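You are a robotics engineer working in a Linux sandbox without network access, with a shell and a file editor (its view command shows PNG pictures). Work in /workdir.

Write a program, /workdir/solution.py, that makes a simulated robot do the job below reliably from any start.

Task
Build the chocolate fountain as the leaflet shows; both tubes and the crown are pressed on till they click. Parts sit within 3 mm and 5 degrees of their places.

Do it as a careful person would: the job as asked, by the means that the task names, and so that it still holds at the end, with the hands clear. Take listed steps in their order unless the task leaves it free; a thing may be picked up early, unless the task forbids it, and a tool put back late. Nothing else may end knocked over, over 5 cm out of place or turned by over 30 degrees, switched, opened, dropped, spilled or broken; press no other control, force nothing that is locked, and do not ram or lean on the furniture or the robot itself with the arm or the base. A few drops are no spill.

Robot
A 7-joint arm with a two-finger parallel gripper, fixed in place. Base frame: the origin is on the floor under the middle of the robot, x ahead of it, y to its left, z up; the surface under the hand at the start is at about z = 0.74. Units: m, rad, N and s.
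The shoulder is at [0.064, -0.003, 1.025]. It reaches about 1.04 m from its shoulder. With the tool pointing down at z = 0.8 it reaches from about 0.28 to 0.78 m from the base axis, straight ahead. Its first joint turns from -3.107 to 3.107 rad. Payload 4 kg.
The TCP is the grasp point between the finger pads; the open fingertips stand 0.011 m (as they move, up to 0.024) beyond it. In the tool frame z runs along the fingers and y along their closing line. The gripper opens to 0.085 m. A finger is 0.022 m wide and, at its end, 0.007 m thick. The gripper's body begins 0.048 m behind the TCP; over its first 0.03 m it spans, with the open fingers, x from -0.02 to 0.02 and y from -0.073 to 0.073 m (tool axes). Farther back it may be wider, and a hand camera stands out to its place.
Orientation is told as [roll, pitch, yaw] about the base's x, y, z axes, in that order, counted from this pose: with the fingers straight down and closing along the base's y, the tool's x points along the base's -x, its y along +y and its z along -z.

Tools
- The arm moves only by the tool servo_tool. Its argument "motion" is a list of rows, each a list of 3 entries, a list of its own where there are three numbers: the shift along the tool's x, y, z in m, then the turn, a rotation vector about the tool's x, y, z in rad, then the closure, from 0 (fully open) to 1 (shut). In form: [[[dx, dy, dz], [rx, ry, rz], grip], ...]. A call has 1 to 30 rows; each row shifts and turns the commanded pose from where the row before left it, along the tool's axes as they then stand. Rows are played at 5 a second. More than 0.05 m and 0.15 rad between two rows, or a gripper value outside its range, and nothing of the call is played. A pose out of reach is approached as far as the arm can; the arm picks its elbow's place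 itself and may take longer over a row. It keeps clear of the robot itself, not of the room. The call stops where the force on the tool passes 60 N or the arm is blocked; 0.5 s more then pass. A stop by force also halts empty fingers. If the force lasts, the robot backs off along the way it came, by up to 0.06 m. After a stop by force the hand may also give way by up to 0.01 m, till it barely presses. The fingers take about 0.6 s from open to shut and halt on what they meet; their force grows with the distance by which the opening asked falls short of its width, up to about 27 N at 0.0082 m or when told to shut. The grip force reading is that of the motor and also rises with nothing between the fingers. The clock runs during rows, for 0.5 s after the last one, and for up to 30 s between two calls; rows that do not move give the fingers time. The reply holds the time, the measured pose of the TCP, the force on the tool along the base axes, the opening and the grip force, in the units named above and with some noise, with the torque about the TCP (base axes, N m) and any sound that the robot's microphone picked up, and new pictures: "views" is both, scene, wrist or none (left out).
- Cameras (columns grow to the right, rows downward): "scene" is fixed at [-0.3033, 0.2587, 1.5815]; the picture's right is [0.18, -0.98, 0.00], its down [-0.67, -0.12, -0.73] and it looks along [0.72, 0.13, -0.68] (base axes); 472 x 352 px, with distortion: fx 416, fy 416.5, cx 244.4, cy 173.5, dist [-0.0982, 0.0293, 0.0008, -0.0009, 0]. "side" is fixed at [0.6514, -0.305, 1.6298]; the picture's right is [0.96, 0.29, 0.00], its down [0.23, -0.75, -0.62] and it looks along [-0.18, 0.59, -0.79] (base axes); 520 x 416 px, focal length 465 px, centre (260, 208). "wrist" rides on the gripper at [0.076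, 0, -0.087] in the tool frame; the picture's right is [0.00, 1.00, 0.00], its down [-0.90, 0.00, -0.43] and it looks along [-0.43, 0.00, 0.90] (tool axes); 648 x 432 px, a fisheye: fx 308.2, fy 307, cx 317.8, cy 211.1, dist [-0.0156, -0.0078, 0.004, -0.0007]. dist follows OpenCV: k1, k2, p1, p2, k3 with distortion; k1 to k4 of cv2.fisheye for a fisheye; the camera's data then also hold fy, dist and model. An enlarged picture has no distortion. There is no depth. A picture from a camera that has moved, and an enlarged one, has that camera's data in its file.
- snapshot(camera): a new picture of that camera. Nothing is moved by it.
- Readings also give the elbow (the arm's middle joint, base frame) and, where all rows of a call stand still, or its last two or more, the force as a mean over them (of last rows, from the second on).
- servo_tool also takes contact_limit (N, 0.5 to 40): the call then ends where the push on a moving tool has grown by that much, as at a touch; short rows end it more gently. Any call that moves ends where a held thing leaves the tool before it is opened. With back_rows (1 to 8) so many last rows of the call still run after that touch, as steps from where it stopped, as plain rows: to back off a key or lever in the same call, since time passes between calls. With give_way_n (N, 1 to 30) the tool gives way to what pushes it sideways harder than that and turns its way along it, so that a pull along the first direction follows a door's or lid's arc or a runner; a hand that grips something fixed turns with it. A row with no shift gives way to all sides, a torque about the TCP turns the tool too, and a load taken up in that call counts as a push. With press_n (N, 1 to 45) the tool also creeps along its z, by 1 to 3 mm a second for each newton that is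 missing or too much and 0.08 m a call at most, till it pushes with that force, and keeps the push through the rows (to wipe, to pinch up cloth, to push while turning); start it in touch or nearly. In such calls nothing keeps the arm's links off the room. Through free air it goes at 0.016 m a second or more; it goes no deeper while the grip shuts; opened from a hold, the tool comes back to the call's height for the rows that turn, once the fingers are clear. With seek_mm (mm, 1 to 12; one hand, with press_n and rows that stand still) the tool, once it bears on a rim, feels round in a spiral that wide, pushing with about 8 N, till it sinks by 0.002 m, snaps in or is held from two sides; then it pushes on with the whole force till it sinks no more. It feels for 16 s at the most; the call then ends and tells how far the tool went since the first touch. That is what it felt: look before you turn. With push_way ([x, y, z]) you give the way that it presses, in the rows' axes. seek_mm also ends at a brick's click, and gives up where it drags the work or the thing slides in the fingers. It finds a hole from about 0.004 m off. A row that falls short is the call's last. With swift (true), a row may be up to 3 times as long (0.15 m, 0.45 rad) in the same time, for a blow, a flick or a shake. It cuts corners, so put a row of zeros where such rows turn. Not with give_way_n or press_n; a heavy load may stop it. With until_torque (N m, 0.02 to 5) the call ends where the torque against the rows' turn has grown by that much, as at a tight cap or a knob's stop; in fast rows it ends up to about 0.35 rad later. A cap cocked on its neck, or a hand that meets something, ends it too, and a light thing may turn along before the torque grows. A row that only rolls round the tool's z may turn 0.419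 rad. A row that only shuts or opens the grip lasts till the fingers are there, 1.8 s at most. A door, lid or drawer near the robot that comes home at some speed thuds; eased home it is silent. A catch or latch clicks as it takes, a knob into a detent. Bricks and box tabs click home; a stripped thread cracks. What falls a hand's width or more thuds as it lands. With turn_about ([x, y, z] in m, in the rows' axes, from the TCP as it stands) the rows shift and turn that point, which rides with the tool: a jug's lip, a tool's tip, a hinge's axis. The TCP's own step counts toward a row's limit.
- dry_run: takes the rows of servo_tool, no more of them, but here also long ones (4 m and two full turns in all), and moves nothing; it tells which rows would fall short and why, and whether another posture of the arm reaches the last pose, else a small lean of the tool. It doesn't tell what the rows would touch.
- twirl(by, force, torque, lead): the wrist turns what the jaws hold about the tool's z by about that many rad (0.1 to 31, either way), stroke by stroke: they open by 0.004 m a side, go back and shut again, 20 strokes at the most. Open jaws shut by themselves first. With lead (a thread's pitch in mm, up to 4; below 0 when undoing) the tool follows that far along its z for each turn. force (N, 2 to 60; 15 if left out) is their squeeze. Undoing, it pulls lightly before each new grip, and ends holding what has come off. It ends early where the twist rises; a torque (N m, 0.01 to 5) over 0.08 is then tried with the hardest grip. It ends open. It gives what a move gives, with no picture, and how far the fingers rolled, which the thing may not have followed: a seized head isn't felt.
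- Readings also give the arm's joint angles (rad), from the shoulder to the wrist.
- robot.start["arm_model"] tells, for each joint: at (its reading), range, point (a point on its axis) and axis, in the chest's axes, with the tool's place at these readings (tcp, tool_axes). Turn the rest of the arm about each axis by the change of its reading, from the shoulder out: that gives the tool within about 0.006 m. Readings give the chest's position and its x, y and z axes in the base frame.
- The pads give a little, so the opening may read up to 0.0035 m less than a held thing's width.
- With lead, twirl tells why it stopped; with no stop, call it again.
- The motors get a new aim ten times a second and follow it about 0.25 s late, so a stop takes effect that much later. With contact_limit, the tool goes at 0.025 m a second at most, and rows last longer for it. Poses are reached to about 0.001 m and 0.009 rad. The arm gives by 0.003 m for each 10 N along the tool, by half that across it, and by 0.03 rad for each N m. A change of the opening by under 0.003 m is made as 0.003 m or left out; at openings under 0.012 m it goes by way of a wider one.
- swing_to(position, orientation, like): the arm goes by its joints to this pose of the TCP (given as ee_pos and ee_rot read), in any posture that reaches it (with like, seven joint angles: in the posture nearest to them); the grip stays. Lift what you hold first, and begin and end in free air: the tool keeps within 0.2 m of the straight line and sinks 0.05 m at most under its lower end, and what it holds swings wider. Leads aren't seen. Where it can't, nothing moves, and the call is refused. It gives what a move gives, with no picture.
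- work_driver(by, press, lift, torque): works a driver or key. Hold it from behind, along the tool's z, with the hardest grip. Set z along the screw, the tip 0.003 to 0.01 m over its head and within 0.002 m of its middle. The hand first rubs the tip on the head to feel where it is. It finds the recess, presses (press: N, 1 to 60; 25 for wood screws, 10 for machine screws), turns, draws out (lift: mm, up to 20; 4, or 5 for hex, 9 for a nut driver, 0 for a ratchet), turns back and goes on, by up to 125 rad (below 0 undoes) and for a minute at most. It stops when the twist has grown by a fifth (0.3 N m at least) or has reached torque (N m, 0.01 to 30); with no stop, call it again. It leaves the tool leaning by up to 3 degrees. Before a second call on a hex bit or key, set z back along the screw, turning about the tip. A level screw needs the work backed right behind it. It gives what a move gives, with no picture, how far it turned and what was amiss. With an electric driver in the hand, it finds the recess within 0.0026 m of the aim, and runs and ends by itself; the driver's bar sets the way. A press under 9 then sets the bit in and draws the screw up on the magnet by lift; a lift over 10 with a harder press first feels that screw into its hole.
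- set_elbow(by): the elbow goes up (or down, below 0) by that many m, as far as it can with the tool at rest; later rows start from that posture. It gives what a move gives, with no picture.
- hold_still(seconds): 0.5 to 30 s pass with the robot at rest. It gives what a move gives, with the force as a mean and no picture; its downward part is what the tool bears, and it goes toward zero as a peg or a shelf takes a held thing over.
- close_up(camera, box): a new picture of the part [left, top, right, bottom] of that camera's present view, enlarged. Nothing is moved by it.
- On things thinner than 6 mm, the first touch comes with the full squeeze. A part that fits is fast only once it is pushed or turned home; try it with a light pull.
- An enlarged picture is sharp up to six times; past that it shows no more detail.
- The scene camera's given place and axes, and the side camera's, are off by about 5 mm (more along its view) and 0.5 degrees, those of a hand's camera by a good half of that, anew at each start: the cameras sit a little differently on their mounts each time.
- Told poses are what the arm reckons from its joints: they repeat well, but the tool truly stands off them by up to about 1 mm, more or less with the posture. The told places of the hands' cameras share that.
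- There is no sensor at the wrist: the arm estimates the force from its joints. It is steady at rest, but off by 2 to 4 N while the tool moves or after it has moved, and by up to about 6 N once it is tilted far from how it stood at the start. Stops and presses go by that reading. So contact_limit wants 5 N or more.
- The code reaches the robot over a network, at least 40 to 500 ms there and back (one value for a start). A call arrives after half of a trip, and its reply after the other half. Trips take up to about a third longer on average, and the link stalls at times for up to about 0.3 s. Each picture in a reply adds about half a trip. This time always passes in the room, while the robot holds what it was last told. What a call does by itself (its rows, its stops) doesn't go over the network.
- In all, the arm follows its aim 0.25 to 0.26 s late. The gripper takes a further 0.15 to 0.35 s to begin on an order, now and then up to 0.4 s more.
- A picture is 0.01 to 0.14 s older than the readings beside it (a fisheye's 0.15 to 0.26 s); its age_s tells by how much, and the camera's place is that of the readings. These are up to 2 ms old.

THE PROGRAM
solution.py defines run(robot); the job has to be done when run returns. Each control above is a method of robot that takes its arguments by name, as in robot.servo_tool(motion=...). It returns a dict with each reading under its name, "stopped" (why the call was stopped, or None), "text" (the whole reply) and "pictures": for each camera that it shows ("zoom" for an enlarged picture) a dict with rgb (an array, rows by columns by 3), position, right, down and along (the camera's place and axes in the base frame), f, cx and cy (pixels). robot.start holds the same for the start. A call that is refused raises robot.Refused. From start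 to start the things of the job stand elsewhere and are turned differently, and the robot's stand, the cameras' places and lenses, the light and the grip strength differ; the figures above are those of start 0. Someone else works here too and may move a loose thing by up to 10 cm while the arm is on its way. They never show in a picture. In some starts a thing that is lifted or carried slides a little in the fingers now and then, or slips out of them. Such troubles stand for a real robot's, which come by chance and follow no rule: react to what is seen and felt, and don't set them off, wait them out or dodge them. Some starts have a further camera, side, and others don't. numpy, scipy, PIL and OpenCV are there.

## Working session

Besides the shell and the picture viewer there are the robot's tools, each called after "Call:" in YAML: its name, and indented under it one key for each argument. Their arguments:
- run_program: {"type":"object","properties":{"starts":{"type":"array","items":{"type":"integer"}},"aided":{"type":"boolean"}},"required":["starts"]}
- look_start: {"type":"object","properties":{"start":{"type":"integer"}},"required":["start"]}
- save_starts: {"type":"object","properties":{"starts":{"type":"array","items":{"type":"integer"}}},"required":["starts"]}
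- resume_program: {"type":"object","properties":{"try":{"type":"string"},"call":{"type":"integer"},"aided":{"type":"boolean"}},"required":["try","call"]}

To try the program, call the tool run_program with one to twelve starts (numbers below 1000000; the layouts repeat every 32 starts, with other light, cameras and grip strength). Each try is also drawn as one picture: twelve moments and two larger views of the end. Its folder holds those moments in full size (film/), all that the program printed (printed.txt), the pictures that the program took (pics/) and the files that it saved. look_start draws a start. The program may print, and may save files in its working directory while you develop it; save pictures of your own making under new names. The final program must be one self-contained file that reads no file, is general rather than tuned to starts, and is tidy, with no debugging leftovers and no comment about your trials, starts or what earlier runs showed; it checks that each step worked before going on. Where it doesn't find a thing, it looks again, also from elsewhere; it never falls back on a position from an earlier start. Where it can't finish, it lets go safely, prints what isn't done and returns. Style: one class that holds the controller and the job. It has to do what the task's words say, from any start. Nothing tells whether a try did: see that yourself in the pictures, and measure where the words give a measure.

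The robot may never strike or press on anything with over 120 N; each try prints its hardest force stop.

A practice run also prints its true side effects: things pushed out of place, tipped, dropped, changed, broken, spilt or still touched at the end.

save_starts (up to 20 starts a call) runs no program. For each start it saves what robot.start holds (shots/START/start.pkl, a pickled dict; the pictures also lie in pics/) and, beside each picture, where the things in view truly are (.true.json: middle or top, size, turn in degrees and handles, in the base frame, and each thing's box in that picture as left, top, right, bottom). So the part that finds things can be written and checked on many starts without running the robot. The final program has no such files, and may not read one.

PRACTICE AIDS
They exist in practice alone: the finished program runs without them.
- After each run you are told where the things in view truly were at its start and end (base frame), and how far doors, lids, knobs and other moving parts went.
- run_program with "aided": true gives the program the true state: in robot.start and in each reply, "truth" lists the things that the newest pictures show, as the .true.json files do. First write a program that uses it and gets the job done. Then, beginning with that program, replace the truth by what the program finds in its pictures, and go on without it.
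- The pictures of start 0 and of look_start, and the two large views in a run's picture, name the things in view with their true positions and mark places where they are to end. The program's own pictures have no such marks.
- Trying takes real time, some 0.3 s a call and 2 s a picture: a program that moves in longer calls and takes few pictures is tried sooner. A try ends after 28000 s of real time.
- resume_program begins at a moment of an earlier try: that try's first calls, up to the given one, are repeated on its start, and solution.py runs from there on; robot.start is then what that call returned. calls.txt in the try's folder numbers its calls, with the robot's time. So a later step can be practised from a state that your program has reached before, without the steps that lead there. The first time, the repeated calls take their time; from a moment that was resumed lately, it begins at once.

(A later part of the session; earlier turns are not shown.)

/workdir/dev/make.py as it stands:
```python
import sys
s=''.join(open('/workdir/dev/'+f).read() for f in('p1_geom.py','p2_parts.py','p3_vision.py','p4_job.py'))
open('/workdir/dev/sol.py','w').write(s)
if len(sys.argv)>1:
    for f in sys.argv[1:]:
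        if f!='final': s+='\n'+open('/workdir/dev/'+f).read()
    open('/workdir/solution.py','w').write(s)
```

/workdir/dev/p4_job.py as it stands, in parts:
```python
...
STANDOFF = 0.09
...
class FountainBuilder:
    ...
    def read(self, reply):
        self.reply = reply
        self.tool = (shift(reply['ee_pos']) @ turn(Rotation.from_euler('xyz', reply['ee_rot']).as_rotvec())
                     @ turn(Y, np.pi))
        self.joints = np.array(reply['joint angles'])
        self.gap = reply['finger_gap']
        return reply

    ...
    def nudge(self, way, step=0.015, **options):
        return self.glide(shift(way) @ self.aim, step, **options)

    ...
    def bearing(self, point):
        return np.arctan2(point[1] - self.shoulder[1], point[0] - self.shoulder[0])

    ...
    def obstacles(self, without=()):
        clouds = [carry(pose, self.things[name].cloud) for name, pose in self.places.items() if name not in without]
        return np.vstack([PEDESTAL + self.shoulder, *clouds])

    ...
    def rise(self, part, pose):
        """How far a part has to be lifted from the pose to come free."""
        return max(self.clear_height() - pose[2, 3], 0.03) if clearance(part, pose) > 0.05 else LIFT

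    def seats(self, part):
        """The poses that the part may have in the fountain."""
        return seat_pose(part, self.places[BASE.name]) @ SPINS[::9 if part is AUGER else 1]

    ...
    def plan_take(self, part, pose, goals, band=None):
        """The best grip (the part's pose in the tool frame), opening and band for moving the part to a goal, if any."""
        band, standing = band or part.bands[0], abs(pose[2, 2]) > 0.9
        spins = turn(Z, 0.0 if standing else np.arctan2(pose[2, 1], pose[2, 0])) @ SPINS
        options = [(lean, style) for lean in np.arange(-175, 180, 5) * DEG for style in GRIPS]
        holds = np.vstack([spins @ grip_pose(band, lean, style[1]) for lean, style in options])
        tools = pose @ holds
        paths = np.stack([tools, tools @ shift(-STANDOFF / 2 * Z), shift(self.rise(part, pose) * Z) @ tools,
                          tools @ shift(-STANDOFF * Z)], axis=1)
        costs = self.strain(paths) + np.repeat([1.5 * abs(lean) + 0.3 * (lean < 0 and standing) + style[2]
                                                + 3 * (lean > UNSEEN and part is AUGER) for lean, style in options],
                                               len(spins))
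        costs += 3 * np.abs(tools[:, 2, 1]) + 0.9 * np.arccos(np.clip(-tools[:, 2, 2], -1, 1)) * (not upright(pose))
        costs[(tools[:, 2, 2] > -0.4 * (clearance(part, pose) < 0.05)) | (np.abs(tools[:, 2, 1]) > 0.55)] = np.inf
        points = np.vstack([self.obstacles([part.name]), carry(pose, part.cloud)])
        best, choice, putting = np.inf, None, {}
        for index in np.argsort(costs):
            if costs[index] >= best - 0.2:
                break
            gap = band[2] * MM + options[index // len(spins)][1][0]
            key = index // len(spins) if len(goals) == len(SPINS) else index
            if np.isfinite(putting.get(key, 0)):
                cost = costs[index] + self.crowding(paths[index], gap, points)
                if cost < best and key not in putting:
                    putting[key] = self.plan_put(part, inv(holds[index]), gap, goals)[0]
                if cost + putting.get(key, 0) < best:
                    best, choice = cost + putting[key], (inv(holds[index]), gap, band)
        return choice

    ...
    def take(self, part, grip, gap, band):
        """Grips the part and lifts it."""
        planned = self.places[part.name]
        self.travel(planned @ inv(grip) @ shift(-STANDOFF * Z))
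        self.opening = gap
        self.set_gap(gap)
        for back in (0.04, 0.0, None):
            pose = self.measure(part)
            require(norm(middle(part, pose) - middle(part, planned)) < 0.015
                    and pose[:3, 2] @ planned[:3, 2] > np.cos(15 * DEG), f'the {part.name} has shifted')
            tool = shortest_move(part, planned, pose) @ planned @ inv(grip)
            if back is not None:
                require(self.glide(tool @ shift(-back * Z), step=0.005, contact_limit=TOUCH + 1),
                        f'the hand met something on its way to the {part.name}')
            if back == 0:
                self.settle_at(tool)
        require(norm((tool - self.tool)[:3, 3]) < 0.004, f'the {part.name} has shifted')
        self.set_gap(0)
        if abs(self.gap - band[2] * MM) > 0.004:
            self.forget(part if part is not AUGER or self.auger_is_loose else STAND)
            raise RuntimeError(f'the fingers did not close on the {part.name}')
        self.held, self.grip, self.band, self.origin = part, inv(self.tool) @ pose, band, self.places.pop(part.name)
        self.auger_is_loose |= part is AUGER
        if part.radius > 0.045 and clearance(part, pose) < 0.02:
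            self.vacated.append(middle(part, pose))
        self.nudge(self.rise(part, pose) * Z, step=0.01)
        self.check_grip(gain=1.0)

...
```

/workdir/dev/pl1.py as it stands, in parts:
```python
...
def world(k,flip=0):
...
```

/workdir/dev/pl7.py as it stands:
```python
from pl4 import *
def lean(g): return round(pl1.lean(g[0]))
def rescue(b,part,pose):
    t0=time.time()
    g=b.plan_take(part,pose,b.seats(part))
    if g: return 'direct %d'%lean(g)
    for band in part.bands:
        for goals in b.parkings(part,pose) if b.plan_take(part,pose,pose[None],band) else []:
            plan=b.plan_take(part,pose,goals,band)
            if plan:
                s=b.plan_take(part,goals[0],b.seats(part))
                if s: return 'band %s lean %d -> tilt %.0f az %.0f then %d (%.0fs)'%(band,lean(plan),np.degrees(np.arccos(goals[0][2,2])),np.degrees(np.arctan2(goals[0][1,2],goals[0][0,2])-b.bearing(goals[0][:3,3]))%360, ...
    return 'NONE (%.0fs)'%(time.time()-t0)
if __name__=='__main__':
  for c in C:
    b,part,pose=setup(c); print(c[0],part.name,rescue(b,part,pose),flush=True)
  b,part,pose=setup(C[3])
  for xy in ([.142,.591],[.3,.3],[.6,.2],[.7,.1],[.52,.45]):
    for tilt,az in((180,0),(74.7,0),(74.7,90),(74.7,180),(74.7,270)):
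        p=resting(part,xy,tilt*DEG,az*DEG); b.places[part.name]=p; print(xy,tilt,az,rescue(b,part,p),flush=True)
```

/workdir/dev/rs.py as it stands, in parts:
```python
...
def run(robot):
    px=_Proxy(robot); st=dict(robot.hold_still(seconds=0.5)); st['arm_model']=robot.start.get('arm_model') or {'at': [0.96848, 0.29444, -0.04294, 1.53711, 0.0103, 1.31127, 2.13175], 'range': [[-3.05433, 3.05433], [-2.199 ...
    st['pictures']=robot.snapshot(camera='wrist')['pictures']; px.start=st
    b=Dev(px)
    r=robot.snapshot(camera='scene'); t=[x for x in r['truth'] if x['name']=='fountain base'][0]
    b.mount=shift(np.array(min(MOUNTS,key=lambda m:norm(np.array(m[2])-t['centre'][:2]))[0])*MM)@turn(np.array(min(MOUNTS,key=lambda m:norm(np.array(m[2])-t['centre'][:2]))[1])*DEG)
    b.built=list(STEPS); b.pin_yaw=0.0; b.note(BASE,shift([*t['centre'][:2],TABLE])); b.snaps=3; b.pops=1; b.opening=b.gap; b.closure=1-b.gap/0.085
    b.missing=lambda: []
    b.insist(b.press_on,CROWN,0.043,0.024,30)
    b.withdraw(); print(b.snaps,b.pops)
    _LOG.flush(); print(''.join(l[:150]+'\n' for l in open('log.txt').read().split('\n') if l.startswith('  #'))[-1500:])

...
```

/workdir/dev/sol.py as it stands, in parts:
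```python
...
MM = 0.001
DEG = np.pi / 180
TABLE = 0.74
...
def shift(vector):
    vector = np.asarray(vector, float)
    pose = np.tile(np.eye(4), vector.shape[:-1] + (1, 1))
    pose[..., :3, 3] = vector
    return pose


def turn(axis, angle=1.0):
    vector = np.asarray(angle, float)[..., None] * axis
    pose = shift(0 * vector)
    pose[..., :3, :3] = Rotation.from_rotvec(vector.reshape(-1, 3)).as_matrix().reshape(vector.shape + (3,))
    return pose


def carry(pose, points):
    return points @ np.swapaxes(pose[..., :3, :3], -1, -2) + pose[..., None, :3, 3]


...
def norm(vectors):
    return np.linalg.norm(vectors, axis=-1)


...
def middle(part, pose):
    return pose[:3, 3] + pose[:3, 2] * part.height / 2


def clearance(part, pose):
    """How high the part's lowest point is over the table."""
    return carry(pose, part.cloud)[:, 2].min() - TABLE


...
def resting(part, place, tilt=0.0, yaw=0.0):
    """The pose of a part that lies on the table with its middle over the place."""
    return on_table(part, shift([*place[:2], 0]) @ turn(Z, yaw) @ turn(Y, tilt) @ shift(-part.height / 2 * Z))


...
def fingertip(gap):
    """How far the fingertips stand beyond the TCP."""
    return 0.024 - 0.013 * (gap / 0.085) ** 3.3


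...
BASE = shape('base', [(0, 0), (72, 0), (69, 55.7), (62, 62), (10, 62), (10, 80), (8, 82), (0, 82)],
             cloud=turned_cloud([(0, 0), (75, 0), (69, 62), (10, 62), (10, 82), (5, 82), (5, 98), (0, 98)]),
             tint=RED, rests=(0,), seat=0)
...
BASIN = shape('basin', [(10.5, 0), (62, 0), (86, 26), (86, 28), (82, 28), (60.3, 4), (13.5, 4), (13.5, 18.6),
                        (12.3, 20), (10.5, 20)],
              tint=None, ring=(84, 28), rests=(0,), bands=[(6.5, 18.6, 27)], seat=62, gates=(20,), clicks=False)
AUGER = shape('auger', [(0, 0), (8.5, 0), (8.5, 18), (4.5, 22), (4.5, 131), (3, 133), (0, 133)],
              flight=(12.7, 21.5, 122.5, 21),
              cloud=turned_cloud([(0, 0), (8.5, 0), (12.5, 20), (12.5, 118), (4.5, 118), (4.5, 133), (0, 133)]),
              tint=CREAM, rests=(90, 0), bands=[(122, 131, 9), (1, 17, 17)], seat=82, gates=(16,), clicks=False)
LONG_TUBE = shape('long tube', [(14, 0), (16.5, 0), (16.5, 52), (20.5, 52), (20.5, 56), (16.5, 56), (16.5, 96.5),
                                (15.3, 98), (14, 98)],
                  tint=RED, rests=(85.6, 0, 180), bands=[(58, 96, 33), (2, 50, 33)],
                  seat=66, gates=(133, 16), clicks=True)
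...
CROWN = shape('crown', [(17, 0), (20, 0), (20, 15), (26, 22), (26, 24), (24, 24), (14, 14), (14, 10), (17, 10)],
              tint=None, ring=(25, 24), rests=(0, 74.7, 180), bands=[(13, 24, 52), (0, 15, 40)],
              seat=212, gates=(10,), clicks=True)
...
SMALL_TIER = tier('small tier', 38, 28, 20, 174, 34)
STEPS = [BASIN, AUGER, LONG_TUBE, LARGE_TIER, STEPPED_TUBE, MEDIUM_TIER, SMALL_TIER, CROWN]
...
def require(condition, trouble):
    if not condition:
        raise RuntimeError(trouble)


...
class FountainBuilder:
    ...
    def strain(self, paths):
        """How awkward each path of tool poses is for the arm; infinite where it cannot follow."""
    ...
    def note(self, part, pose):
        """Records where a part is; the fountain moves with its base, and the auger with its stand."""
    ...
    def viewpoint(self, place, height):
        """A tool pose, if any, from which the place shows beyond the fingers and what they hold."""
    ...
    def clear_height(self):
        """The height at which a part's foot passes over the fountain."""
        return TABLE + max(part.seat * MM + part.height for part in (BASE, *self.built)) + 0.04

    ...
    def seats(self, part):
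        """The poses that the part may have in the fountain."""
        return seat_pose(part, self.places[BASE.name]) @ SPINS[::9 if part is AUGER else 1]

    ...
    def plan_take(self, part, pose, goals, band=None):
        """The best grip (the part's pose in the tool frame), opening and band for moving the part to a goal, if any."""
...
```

Call:
resume_program:
  try: "024_start11"
  call: 404
  aided: true

```text
start 11: the program ran to its end; ended at 591 s after 35 calls; force stops 0; side effects: none; picture: runs/032_start11/film.png
truly, at the start (base frame, m): fountain base middle [0.387, 0.51, 0.789], turned -43.0 degrees; steel basin middle [0.29, 0.687, 0.754], turned -44.0 degrees; white auger middle [0.096, 0.624, 0.814], turned -33.0 degrees; large tier middle [0.646, 0.455, 0.757], turned -57.0 degrees; medium tier middle [0.764, 0.316, 0.756], turned 75.0 degrees; small tier middle [0.536, 0.273, 0.754], turned -74.0 degrees; long tube middle [0.431, 0.341, 0.76], turned -148.0 degrees; stepped tube middle [0.617, 0.19, 0.76], turned 41.0 degrees; steel crown middle [0.255, 0.45, 0.752], turned -99.0 degrees
truly, at the end (base frame, m): fountain base middle [0.387, 0.51, 0.789], turned -43.0 degrees; steel basin middle [0.388, 0.51, 0.816], turned -49.0 degrees; white auger middle [0.387, 0.51, 0.888], turned -43.0 degrees; large tier middle [0.388, 0.511, 0.86], turned -5.0 degrees; medium tier middle [0.388, 0.511, 0.896], turned 124.0 degrees; small tier middle [0.388, 0.51, 0.929], turned -40.0 degrees; long tube middle [0.388, 0.51, 0.856], turned 172.0 degrees; stepped tube middle [0.388, 0.51, 0.928], turned 179.0 degrees; steel crown middle [0.388, 0.51, 0.965], turned -106.0 degrees
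3 1
 gf 2  
  #19 575.9 servo  1x d[-0.   0.   0.7] r0.0 -> p[390.0, 509.5, 997.2] f[-0.8, -0.4, 12.1] gap 43.6 gf 2  
  #20 576.6 servo  1x d[-0.   0.   0.7] r0.0 -> p[390.1, 509.7, 997.2] f[-1.7, -1.6, 13.2] gap 44.0 gf 2  
  #21 577.4 servo  1x d[0.  0.  0.7] r0.0 -> p[390.1, 509.7, 997.2] f[-1.8, -1.9, 13.3] gap 44.0 gf 2  
  #22 579.1 servo  1x d[-0.   0.   0.7] r0.0 -> p[391.3, 508.9, 996.6] f[0.0, -1.0, 14.3] gap 44.4 gf 2  
  #23 580.3 servo  1x d[0.  0.  0.7] r0.0 -> p[389.1, 510.8, 995.8] f[-1.7, 1.1, 13.8] gap 44.4 gf 6  
  #24 581.1 servo  1x d[-0.   0.   0.7] r0.0 -> p[389.5, 510.9, 996.1] f[-1.3, 0.6, 14.3] gap 42.8 gf 4  
  #25 581.9 servo  1x d[-0.   0.   0.7] r0.0 -> p[389.4, 510.9, 996.1] f[-1.4, 0.7, 14.5] gap 42.8 gf 3  
  #26 582.7 servo  1x d[0.  0.  0.7] r0.0 -> p[389.1, 510.8, 996.0] f[-1.4, 0.9, 15.8] gap 43.2 gf 4  
  #27 583.5 servo  1x d[-0.   0.   0.7] r0.0 -> p[389.4, 511.1, 995.9] f[-1.5, 0.7, 17.6] gap 43.6 gf 5  
  #28 584.2 servo  1x d[-0.   0.   0.7] r0.0 -> p[389.1, 511.4, 995.9] f[-1.4, 0.8, 17.3] gap 43.6 gf 5  
  #29 585.0 servo  1x d[0.  0.  0.7] r0.0 -> p[389.4, 511.1, 995.8] f[-1.5, 0.7, 18.5] gap 43.6 gf 6  
  #30 586.6 servo  1x d[-0.   0.   0.7] r0.0 -> p[390.9, 508.5, 980.9] f[2.2, -0.5, 1.0] gap 43.2 gf 0 STOP row 1: 
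  #31 589.6 servo  12x d[  0.2   0.1 -57.7] r0.0 -> p[390.4, 508.3, 1038.7] f[1.2, 0.5, -0.3] gap 43.2 gf 0  
  #32 591.0 servo  4x d[  0.2   0.1 -61.3] r0.0 -> p[390.4, 507.4, 1099.6] f[0.2, 0.7, -0.1] gap 43.2 gf 0
```

```bash
cd /workdir/dev && sed -i 's/b.insist(b.press_on,CROWN,0.043,0.024,30)/b.insist(b.secure)/' rs.py && python make.py tail.py rs.py
```

```text
(no output)
```

Call:
resume_program:
  try: "030_start19"
  call: 656
  aided: true

```text
start 19: the program ran to its end; ended at 1964 s after 430 calls; force stops 0; side effects: none; picture: runs/033_start19/film.png
truly, at the start (base frame, m): fountain base middle [0.557, 0.452, 0.789], turned 29.0 degrees; steel basin middle [0.383, 0.567, 0.754], turned -53.0 degrees; white auger middle [0.229, 0.641, 0.814], turned -51.0 degrees; large tier middle [0.748, 0.37, 0.757], turned -38.0 degrees; medium tier middle [0.887, 0.269, 0.756], turned 100.0 degrees; small tier middle [0.528, 0.228, 0.754], turned 136.0 degrees; long tube middle [0.665, 0.248, 0.76], turned 13.0 degrees; stepped tube middle [0.747, 0.142, 0.76], turned 9.0 degrees; steel crown middle [0.463, 0.305, 0.752], turned 135.0 degrees
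truly, at the end (base frame, m): fountain base middle [0.558, 0.452, 0.789], turned 29.0 degrees; steel basin middle [0.557, 0.452, 0.816], turned -74.0 degrees; white auger middle [0.558, 0.452, 0.888], turned -55.0 degrees; large tier middle [0.557, 0.452, 0.859], turned -153.0 degrees; medium tier middle [0.867, 0.297, 0.756], turned 93.0 degrees; small tier middle [0.557, 0.451, 0.928], turned 163.0 degrees; long tube middle [0.557, 0.452, 0.855], turned -65.0 degrees; stepped tube middle [0.557, 0.452, 0.927], turned -141.0 degrees; steel crown middle [0.482, 0.321, 0.762], turned 106.0 degrees
Mishap: the fingers missed the crown.
Mishap: the fingers missed the crown.
Mishap: the fingers missed the crown.
Mishap: the fingers missed the crown.
Mishap: the fingers missed the crown.
Mishap: the fingers missed the crown.
Mishap: the fingers missed the crown.
Mishap: the fingers missed the crown.
Mishap: the fingers missed the crown.
Mishap: the fingers missed the crown.
Mishap: the fingers missed the crown.
Mishap: the fingers missed the crown.
3 1
937.1] f[-1.2, -3.5, 34.1] gap 67.6 gf 24  
  #413 1940.0 servo  9x d[  3.9   0.1 -25.2] r0.0 -> p[563.9, 458.5, 939.0] f[4.0, 1.7, 9.0] gap 65.5 gf 20  
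  #414 1942.1 servo  20x d[ 15.4   0.2 -98.5] r0.0 -> p[562.2, 457.9, 961.9] f[1.3, -0.5, -1.2] gap 61.9 gf 0 STOP row 7: 
  #415 1944.2 servo  5x d[ 10.8   0.1 -69.2] r0.0 -> p[562.0, 457.8, 1032.0] f[0.4, 0.5, -0.2] gap 62.3 gf 0  
  #416 1945.6 swing [ 0.74  0.89  0.    0.5   0.01  1.61 -0.04] dq0.02 -> p[562.2, 457.9, 1040.8] f[0.6, -0.1, -1.4] gap 62.3 gf 0  
  #418 1949.3 servo  4x d[0. 0. 0.] r0.0 -> p[562.3, 458.0, 1040.4] f[0.7, 0.3, -0.7] gap 43.1 gf 0  
  #420 1952.9 servo cont=7 7x d[-4.6  0.1 31.7] r0.0 -> p[562.1, 457.7, 1008.2] f[0.5, 0.8, 0.4] gap 43.1 gf 0  
  #421 1954.0 servo  1x d[0.1 0.4 0.2] r0.0 -> p[562.2, 457.8, 1008.0] f[0.6, 0.7, 0.8] gap 43.1 gf 0  
  #422 1955.2 servo  1x d[-0.   0.4  0. ] r0.0 -> p[563.0, 456.7, 1008.0] f[-0.3, 1.4, 1.1] gap 43.1 gf 0  
  #423 1956.4 servo  1x d[ 0.  -0.6  0. ] r0.0 -> p[562.2, 457.8, 1008.2] f[-0.1, 0.3, 1.4] gap 43.1 gf 0  
  #424 1957.6 servo  1x d[-0.   0.4  0.2] r0.0 -> p[563.0, 456.6, 1007.8] f[0.4, -0.2, -1.1] gap 43.1 gf 0  
  #425 1958.7 servo  1x d[ 0.1 -0.6 -0.1] r0.0 -> p[562.3, 458.0, 1008.2] f[0.5, -0.1, 0.9] gap 43.1 gf 0  
  #426 1961.3 servo cont=7 8x d[-3.1  0.  21.8] r0.0 -> p[562.1, 457.8, 986.2] f[0.2, -0.1, 1.2] gap 43.1 gf 0  
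  #427 1963.5 servo  6x d[  15.8    0.  -112.7] r0.0 -> p[561.6, 456.7, 1090.0] f[1.1, -0.3, 0.3] gap 43.1 gf 0
```

```bash
cd /workdir/dev && cat > pl8.py <<'EOF'
from pl7 import *
def press_lean(b,part,gap,height):
    above=shift((b.clear_height()-TABLE-part.seat*MM-height)*Z)
    for l in np.arange(0,41,4)*DEG:
        hold=shift(height*Z)@turn(Y,-l)@turn(X,np.pi)@shift([0.011*np.sign(l),0,-fingertip(gap)])
        tools=b.seats(part)@hold
        if np.isfinite(b.strain(np.stack([tools,above@tools],axis=1)).min()): return round(l/DEG)
for k in range(int(sys.argv[1]),32,2):
    row=[]
    for move in (0,0.1,-0.1):
        b=pl1.world(k); p=b.places['base'][:3,3].copy(); d=p-b.shoulder; d[2]=0; d/=norm(d)
        b.note(BASE,shift(p+move*d)); o=[]
        for part in STEPS:
            if move or k%8==0:
                g=b.plan_take(part,b.places[part.name],b.seats(part))
                if g is None: o.append(part.name+':'+rescue(b,part,b.places[part.name]))
            if part.radius>0.045: b.vacated.append(middle(part,b.places[part.name]))
            if part in(BASIN,LONG_TUBE,CROWN) and b.viewpoint(b.places['base'][:3,3],part.seat*MM+part.height+.26) is None: o.append('noview '+part.name)
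            b.built.append(part); b.note(BASE,b.places['base']); b.auger_is_loose|=part is AUGER
        row.append('%s/%s %s'%(press_lean(b,SMALL_TIER,0.062,0.01),press_lean(b,CROWN,0.043,0.024),' '.join(o)))
    print('%02d'%k,'r=%.2f'%norm((p-b.shoulder)[:2]),' | '.join(row),flush=True)
EOF
python make.py; (OMP_NUM_THREADS=1 timeout 570 python pl8.py 0 > e0.txt 2>&1 &  OMP_NUM_THREADS=1 timeout 570 python pl8.py 1 > e1.txt 2>&1; wait); sort e0.txt e1.txt | cut -c1-250
```

```text
00 r=0.54 0/0  | 0/0  | 0/0 
01 r=0.55 0/0  | 4/4 small tier:NONE (4s) | 0/0 
02 r=0.62 0/0  | 16/16  | 0/0 long tube:band (58, 96, 33) lean -115 -> tilt 86 az 124 then 45 (8s) stepped tube:band (6, 35, 40) lean -105 -> tilt 97 az 180 then -85 (2s)
03 r=0.66 4/4  | 20/20  | 0/0 small tier:NONE (6s)
04 r=0.52 0/0  | 0/0  | 0/0 long tube:NONE (2s)
05 r=0.52 0/0  | 0/0  | 0/0 crown:NONE (9s)
06 r=0.54 0/0  | 0/0  | 0/0 
07 r=0.41 0/0  | 0/0 crown:band (0, 15, 40) lean -25 -> tilt 0 az 289 then 0 (12s) | 0/0 
08 r=0.48 0/0  | 0/0  | 0/0 
09 r=0.60 0/0  | 12/12  | 0/0 
10 r=0.60 0/0  | 12/12  | 0/0 long tube:band (58, 96, 33) lean -105 -> tilt 86 az 152 then -70 (3s) small tier:NONE (6s)
11 r=0.61 0/0  | 12/12  | 0/0 crown:band (0, 15, 40) lean 40 -> tilt 0 az 289 then 10 (13s)
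12 r=0.55 0/0  | 0/0  | 0/0 
13 r=0.57 0/0  | 8/8  | 0/0 long tube:NONE (3s)
14 r=0.46 0/0  | 0/0  | 0/0 crown:NONE (8s)
15 r=0.52 0/0  | 0/0 long tube:NONE (2s) | 0/0 small tier:NONE (6s)
16 r=0.65 4/4  | 20/20  | 0/0 
17 r=0.64 0/0  | 20/20  | 0/0 long tube:band (2, 50, 33) lean -120 -> tilt 86 az 266 then -75 (7s)
18 r=0.34 0/0  | 0/0 long tube:NONE (3s) | 0/0 
19 r=0.67 8/8  | 24/24  | 0/0 crown:band (0, 15, 40) lean -35 -> tilt 0 az 300 then 0 (12s)
20 r=0.63 0/0  | 16/16  | 0/0 small tier:NONE (6s)
21 r=0.60 0/0  | 12/12  | 0/0 crown:NONE (9s)
22 r=0.52 0/0  | 0/0 large tier:NONE (3s) | 0/0 
23 r=0.49 0/0  | 0/0  | 0/0 crown:band (0, 15, 40) lean -40 -> tilt 0 az 283 then 0 (12s)
24 r=0.53 0/0  | 0/0  | 0/0 
25 r=0.63 0/0  | 16/16  | 0/0 small tier:NONE (6s)
26 r=0.60 0/0  | 12/12  | 0/0 stepped tube:NONE (4s)
27 r=0.47 0/0  | 0/0  | 0/0 
28 r=0.46 0/0  | 0/0  | 0/0 
29 r=0.54 0/0  | 0/0  | 0/0 long tube:NONE (2s)
30 r=0.49 0/0  | 0/0  | 0/0 small tier:NONE (5s)
31 r=0.45 0/0  | 0/0  | 0/0 crown:NONE (7s)
```

```bash
cd /workdir && grep -H "EXC in" runs/01[1-9]*/log.txt runs/02[0-5]*/log.txt 2>/dev/null | sed -e 's/runs\///' -e 's/\/log.txt: *EXC in//' -e "s/RuntimeError//" | sort | uniq -c | cut -c1-130 | head -70; ls runs | tr '\n' ' '; ls runs/024_start5
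```

```text
      1 011_start0 first_survey KeyError('ee_pos')
      1 012_start0 first_survey Refused('it found no way there; nothing moved')
      1 013_start0 add ('the auger cannot be made out in the fingers')
      1 013_start0 check_grip ('the auger cannot be made out in the fingers')
      1 013_start0 seat ('the auger cannot be made out in the fingers')
      1 015_start0 add ('the medium tier is no longer where it was')
      1 015_start0 measure ('the medium tier is no longer where it was')
      1 015_start0 take ('the medium tier is no longer where it was')
      3 016_start1 find ('the auger is nowhere to be seen')
      1 016_start1 measure ('the auger is no longer where it was')
      4 016_start1 seat ('the auger caught on the fountain')
      8 016_start2 look_past_load ('the fountain cannot be seen past the load')
      1 016_start2 measure ('the basin is no longer where it was')
      1 023_start4 look_past_load ('there is no free way for the arm')
      2 023_start4 survey ('the arm was stopped on its way')
      1 024_start11 take ('the crown slipped out of the fingers')
      1 024_start18 calibrate ('the base is no longer where it was')
      1 024_start20 measure ('the small tier is no longer where it was')
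      1 024_start20 seat ('the medium tier cannot be seated with this grip')
      1 024_start20 seat ('the medium tier caught on the fountain')
      1 024_start21 look_past_load ('the stepped tube slipped out of the fingers')
      1 024_start21 take ('the basin slipped out of the fingers')
      1 024_start23 take ('the basin slipped out of the fingers')
      1 024_start25 measure ('the basin is no longer where it was')
      1 024_start25 survey ('the arm was stopped on its way')
      1 024_start26 look_past_load ('the crown slipped out of the fingers')
      1 024_start26 measure ('the long tube is no longer where it was')
      1 024_start29 measure ('the long tube is no longer where it was')
      1 024_start31 measure ('the basin is no longer where it was')
      1 024_start5 look_past_load ('the medium tier slipped out of the fingers')
003_start0 004_start14 005_start14 006_start0 007_start0 008_start0 009_start0 010_start100 010_start101 010_start102 010_start103 010_start104 010_start105 010_start106 010_start107 010_start96 010_start97 010_start98 010_start99 011_start0 012_start0 013_start0 014_start0 015_start0 016_start0 016_start1 016_start2 017_start0 018_start0 019_start0 020_start0 021_start0 022_start0 023_start1 023_start2 023_start3 023_start4 024_start11 024_start13 024_start18 024_start20 024_start21 024_start23 024_start24 024_start25 024_start26 024_start29 024_start31 024_start5 025_start23 026_start0 026_start10 026_start12 026_start14 026_start6 026_start7 026_start8 026_start9 027_start15 027_start16 027_start17 027_start19 027_start22 027_start27 027_start28 027_start30 027_start6 027_start9 028_start0 028_start10 028_start12 028_start14 028_start30 028_start41 028_start45 028_start8 030_start15 030_start19 030_start40 030_start42 030_start43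 030_start44 030_start45 030_start6 032_start11 033_start19 calls.txt
film
film.png
log.txt
ov_048_basin.jpg
ov_050_basin.jpg
ov_052_basin.jpg
ov_055_basin.jpg
ov_060_basin.jpg
ov_063_basin.jpg
ov_066_basin.jpg
ov_072_basin.jpg
ov_081_pin.jpg
ov_088_auger.jpg
ov_088_auger_stand.jpg
ov_090_auger.jpg
ov_090_auger_stand.jpg
ov_097_auger.jpg
ov_097_auger_stand.jpg
ov_100_auger.jpg
ov_105_auger.jpg
ov_108_auger.jpg
ov_116_auger.jpg
ov_120_long_tube.jpg
ov_124_long_tube.jpg
ov_126_long_tube.jpg
ov_129_long_tube.jpg
ov_132_long_tube.jpg
ov_136_long_tube.jpg
ov_140_long_tube.jpg
ov_143_long_tube.jpg
ov_147_long_tube.jpg
ov_159_long_tube.jpg
ov_170_large_tier.jpg
ov_172_large_tier.jpg
ov_179_large_tier.jpg
ov_182_large_tier.jpg
ov_189_large_tier.jpg
ov_192_large_tier.jpg
ov_195_large_tier.jpg
ov_206_large_tier.jpg
ov_214_stepped_tube.jpg
ov_219_stepped_tube.jpg
ov_221_stepped_tube.jpg
ov_225_stepped_tube.jpg
ov_228_stepped_tube.jpg
ov_234_stepped_tube.jpg
ov_237_stepped_tube.jpg
ov_240_stepped_tube.jpg
ov_248_stepped_tube.jpg
ov_265_stepped_tube.jpg
ov_274_medium_tier.jpg
ov_276_medium_tier.jpg
ov_278_medium_tier.jpg
ov_281_medium_tier.jpg
ov_297_medium_tier.jpg
ov_299_medium_tier.jpg
ov_301_medium_tier.jpg
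ov_304_medium_tier.jpg
ov_310_medium_tier.jpg
ov_313_medium_tier.jpg
ov_316_medium_tier.jpg
ov_323_medium_tier.jpg
ov_330_small_tier.jpg
ov_332_small_tier.jpg
ov_335_small_tier.jpg
ov_338_small_tier.jpg
ov_344_small_tier.jpg
ov_347_small_tier.jpg
ov_355_small_tier.jpg
ov_363_crown.jpg
ov_365_crown.jpg
ov_372_crown.jpg
ov_375_crown.jpg
ov_383_crown.jpg
ov_386_crown.jpg
ov_403_crown.jpg
pics
printed.txt
solution.py
```

```bash
cd /workdir/dev && python - <<'EOF'
def sub(f,a,b,n=1):
    s=open(f).read(); assert s.count(a)==n,(f,a,s.count(a))
    open(f,'w').write(s.replace(a,b))
J='p4_job.py'
sub(J,'''    def seats(self, part):''','''    def way_out(self, part, pose):
        """The move that lifts a part free, also from under the rim of the seated basin."""
        away = (carry(pose, part.cloud) - self.places[BASE.name][:3, 3]) * [1, 1, 0]
        away = away[norm(away).argmin()]
        under = max(BASIN.radius + 0.006 - norm(away), 0) if self.built and clearance(part, pose) < 0.02 else 0
        return self.rise(part, pose) * Z + 1.5 * under * away / norm(away)

    def seats(self, part):''')
sub(J,"shift(self.rise(part, pose) * Z) @ tools,\n                          tools @ shift(-STANDOFF * Z)]","shift(self.way_out(part, pose)) @ tools,\n                          tools @ shift(-STANDOFF * Z)]")
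sub(J,"self.nudge(self.rise(part, pose) * Z, step=0.01)","self.nudge(self.way_out(part, pose), step=0.01)")
EOF
cat > pl9.py <<'EOF'
from pl7 import *
rng=np.random.default_rng(int(sys.argv[1]))
for k in range(int(sys.argv[1]),32,2):
    b=pl1.world(k); p=b.places['base'][:3,3].copy(); o=[]
    for part in STEPS:
        if part is not BASIN and rng.random()<0.6:
            keep=b.places.pop(part.name); pts=b.obstacles()
            for _ in range(300):
                a=rng.uniform(0,2*np.pi); tilt=part.rests[0] if part is not CROWN else rng.choice(part.rests)
                pose=resting(part,p+rng.uniform(0.08,0.17)*np.array([np.cos(a),np.sin(a),0]),tilt*DEG,rng.uniform(0,6.3))
                c=carry(pose,part.cloud); d=norm((c-p)[:,:2]).min()-0.072
                if 0.001<d<0.025 and norm(pts[::3,None]-c[::5]).min()>0.004 and all(norm((pose-q)[:2,3])>0.06 for q in b.places.values()):
                    b.places[part.name]=pose; r=rescue(b,part,pose)
                    o.append('%s(d%.0f a%.0f t%.0f):%s'%(part.name[:3],d*1e3,(np.degrees(a-b.bearing(p))+180)%360-180,tilt,r[:6] if 'band' in r or 'NONE' in r else r[7:])); break
            b.places[part.name]=keep
        if part.radius>0.045: b.vacated.append(middle(part,b.places[part.name]))
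        b.built.append(part); b.note(BASE,b.places['base']); b.auger_is_loose=True
    print('%02d'%k,' '.join(o),flush=True)
EOF
python make.py; (OMP_NUM_THREADS=1 timeout 570 python pl9.py 0 > e0.txt 2>&1 &  OMP_NUM_THREADS=1 timeout 570 python pl9.py 1 > e1.txt 2>&1; wait); sort e0.txt e1.txt | cut -c1-250
```

```text
  if s: return 'band %s lean %d -> tilt %.0f az %.0f then %d (%.0fs)'%(band,lean(plan),np.degrees(np.arccos(goals[0][2,2])),np.degrees(np.arctan2(goals[0][1,2],goals[0][0,2])-b.bearing(goals[0][:3,3]))%360,lean(s),time.time()-t0)
/workdir/dev/pl7.py:12: RuntimeWarning: invalid value encountered in arccos
00 lon(d2 a-67 t86):band ( lar(d21 a-13 t0):40 ste(d17 a11 t97):band ( med(d10 a-11 t0):band ( cro(d6 a-115 t0):-15
01 aug(d9 a58 t90):-90 lon(d17 a-48 t86):85 cro(d7 a-81 t0):-15
02 aug(d10 a-48 t90):band ( lar(d2 a-120 t0):40 ste(d22 a-2 t97):NONE ( med(d4 a-97 t0):40 cro(d4 a-104 t180):band (
03 ste(d23 a-79 t97):NONE ( med(d18 a-83 t0):45 cro(d11 a18 t0):NONE (
04 lar(d7 a19 t0):60 ste(d16 a-17 t97):band ( med(d15 a-96 t0):45 sma(d16 a117 t0):0 cro(d11 a-108 t0):-10
05 aug(d3 a109 t90):-90 lon(d13 a-90 t86):65 lar(d11 a-100 t0):40 ste(d12 a-15 t97):band ( med(d6 a-126 t0):-45 cro(d18 a-138 t180):band (
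06 lon(d18 a82 t86):45 lar(d14 a133 t0):40 ste(d9 a106 t97):-50 med(d20 a-72 t0):45 cro(d5 a78 t75):30
07 lon(d11 a-106 t86):-90 ste(d22 a28 t97):-50
08 lon(d21 a-151 t86):-90 ste(d21 a41 t97):-50 cro(d18 a115 t0):-5
09 lar(d13 a-8 t0):NONE ( med(d20 a112 t0):45 sma(d12 a106 t0):0 cro(d17 a5 t180):band (
10 ste(d13 a70 t97):-70 med(d11 a5 t0):NONE (
11 lon(d14 a-24 t86):-85 lar(d17 a-127 t0):40 sma(d20 a42 t0):5 cro(d7 a144 t75):30
12 aug(d16 a143 t90):55 lon(d8 a161 t86):-85 ste(d8 a178 t97):-70 sma(d17 a-143 t0):0 cro(d25 a-104 t180):band (
13 lar(d16 a30 t0):50 med(d14 a89 t0):45 sma(d10 a11 t0):0
14 aug(d17 a-147 t90):-90 lon(d7 a-109 t86):NONE ( lar(d25 a-14 t0):40 ste(d16 a-39 t97):band (
15 aug(d4 a-119 t90):band ( lon(d17 a170 t86):-90 ste(d8 a96 t97):NONE ( cro(d2 a-106 t75):band (
16 lon(d14 a-87 t86):45 lar(d1 a-149 t0):40 med(d4 a92 t0):45
17 aug(d23 a24 t90):band ( lon(d24 a121 t86):NONE ( lar(d11 a10 t0):band ( ste(d10 a-2 t97):NONE ( sma(d18 a75 t0):5
18 aug(d11 a107 t90):55 lar(d3 a165 t0):-50 ste(d3 a153 t97):NONE ( med(d18 a-179 t0):-55 sma(d11 a-77 t0):0 cro(d14 a-144 t75):30
19 aug(d18 a18 t90):band ( lon(d21 a-11 t86):NONE ( ste(d25 a-138 t97):NONE ( med(d13 a76 t0):45 sma(d15 a-118 t0):15 cro(d3 a-75 t75):35
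20 aug(d19 a0 t90):band ( lon(d20 a110 t86):band ( lar(d14 a39 t0):50 ste(d7 a-111 t97):65 cro(d6 a-105 t75):35
21 aug(d3 a-16 t90):-60 lon(d6 a5 t86):band ( lar(d11 a43 t0):40 med(d15 a-72 t0):45
22 lon(d7 a13 t86):NONE ( med(d12 a160 t0):-45 sma(d17 a-103 t0):0
23 lon(d25 a18 t86):85 lar(d1 a45 t0):40 ste(d18 a49 t97):-70 med(d15 a14 t0):60 cro(d15 a48 t0):-10
24 ste(d24 a-15 t97):band ( med(d5 a-12 t0):band ( cro(d23 a-64 t75):band (
25 lon(d23 a112 t86):-45 lar(d10 a-59 t0):40 ste(d1 a-124 t97):55 med(d23 a104 t0):45 sma(d13 a-45 t0):55
26 lon(d16 a127 t86):NONE ( ste(d20 a65 t97):85 sma(d25 a33 t0):5 cro(d9 a44 t75):40
27 aug(d9 a114 t90):band ( lar(d7 a4 t0):band ( ste(d3 a-71 t97):65 med(d22 a91 t0):-45 sma(d3 a26 t0):NONE ( cro(d23 a76 t75):-90
28 lon(d14 a81 t86):45 ste(d10 a-103 t97):-50 med(d9 a-51 t0):45 cro(d23 a142 t180):band (
29 aug(d23 a65 t90):band ( lar(d20 a-108 t0):40 med(d16 a-132 t0):45 cro(d19 a-93 t0):0
30 ste(d6 a-146 t97):60 cro(d23 a-80 t75):30
31 aug(d20 a59 t90):-75 lon(d12 a66 t86):band ( lar(d1 a-74 t0):-40 ste(d9 a35 t97):band ( med(d15 a98 t0):-45 cro(d8 a24 t180):band (
```

```bash
cd /workdir/dev && python make.py tail.py drop.py && echo "Dropper.WHICH=[CROWN,STEPPED_TUBE]" >> ../solution.py && python -c "import ast;ast.parse(open('/workdir/solution.py').read())"
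```

```text
(no output)
```

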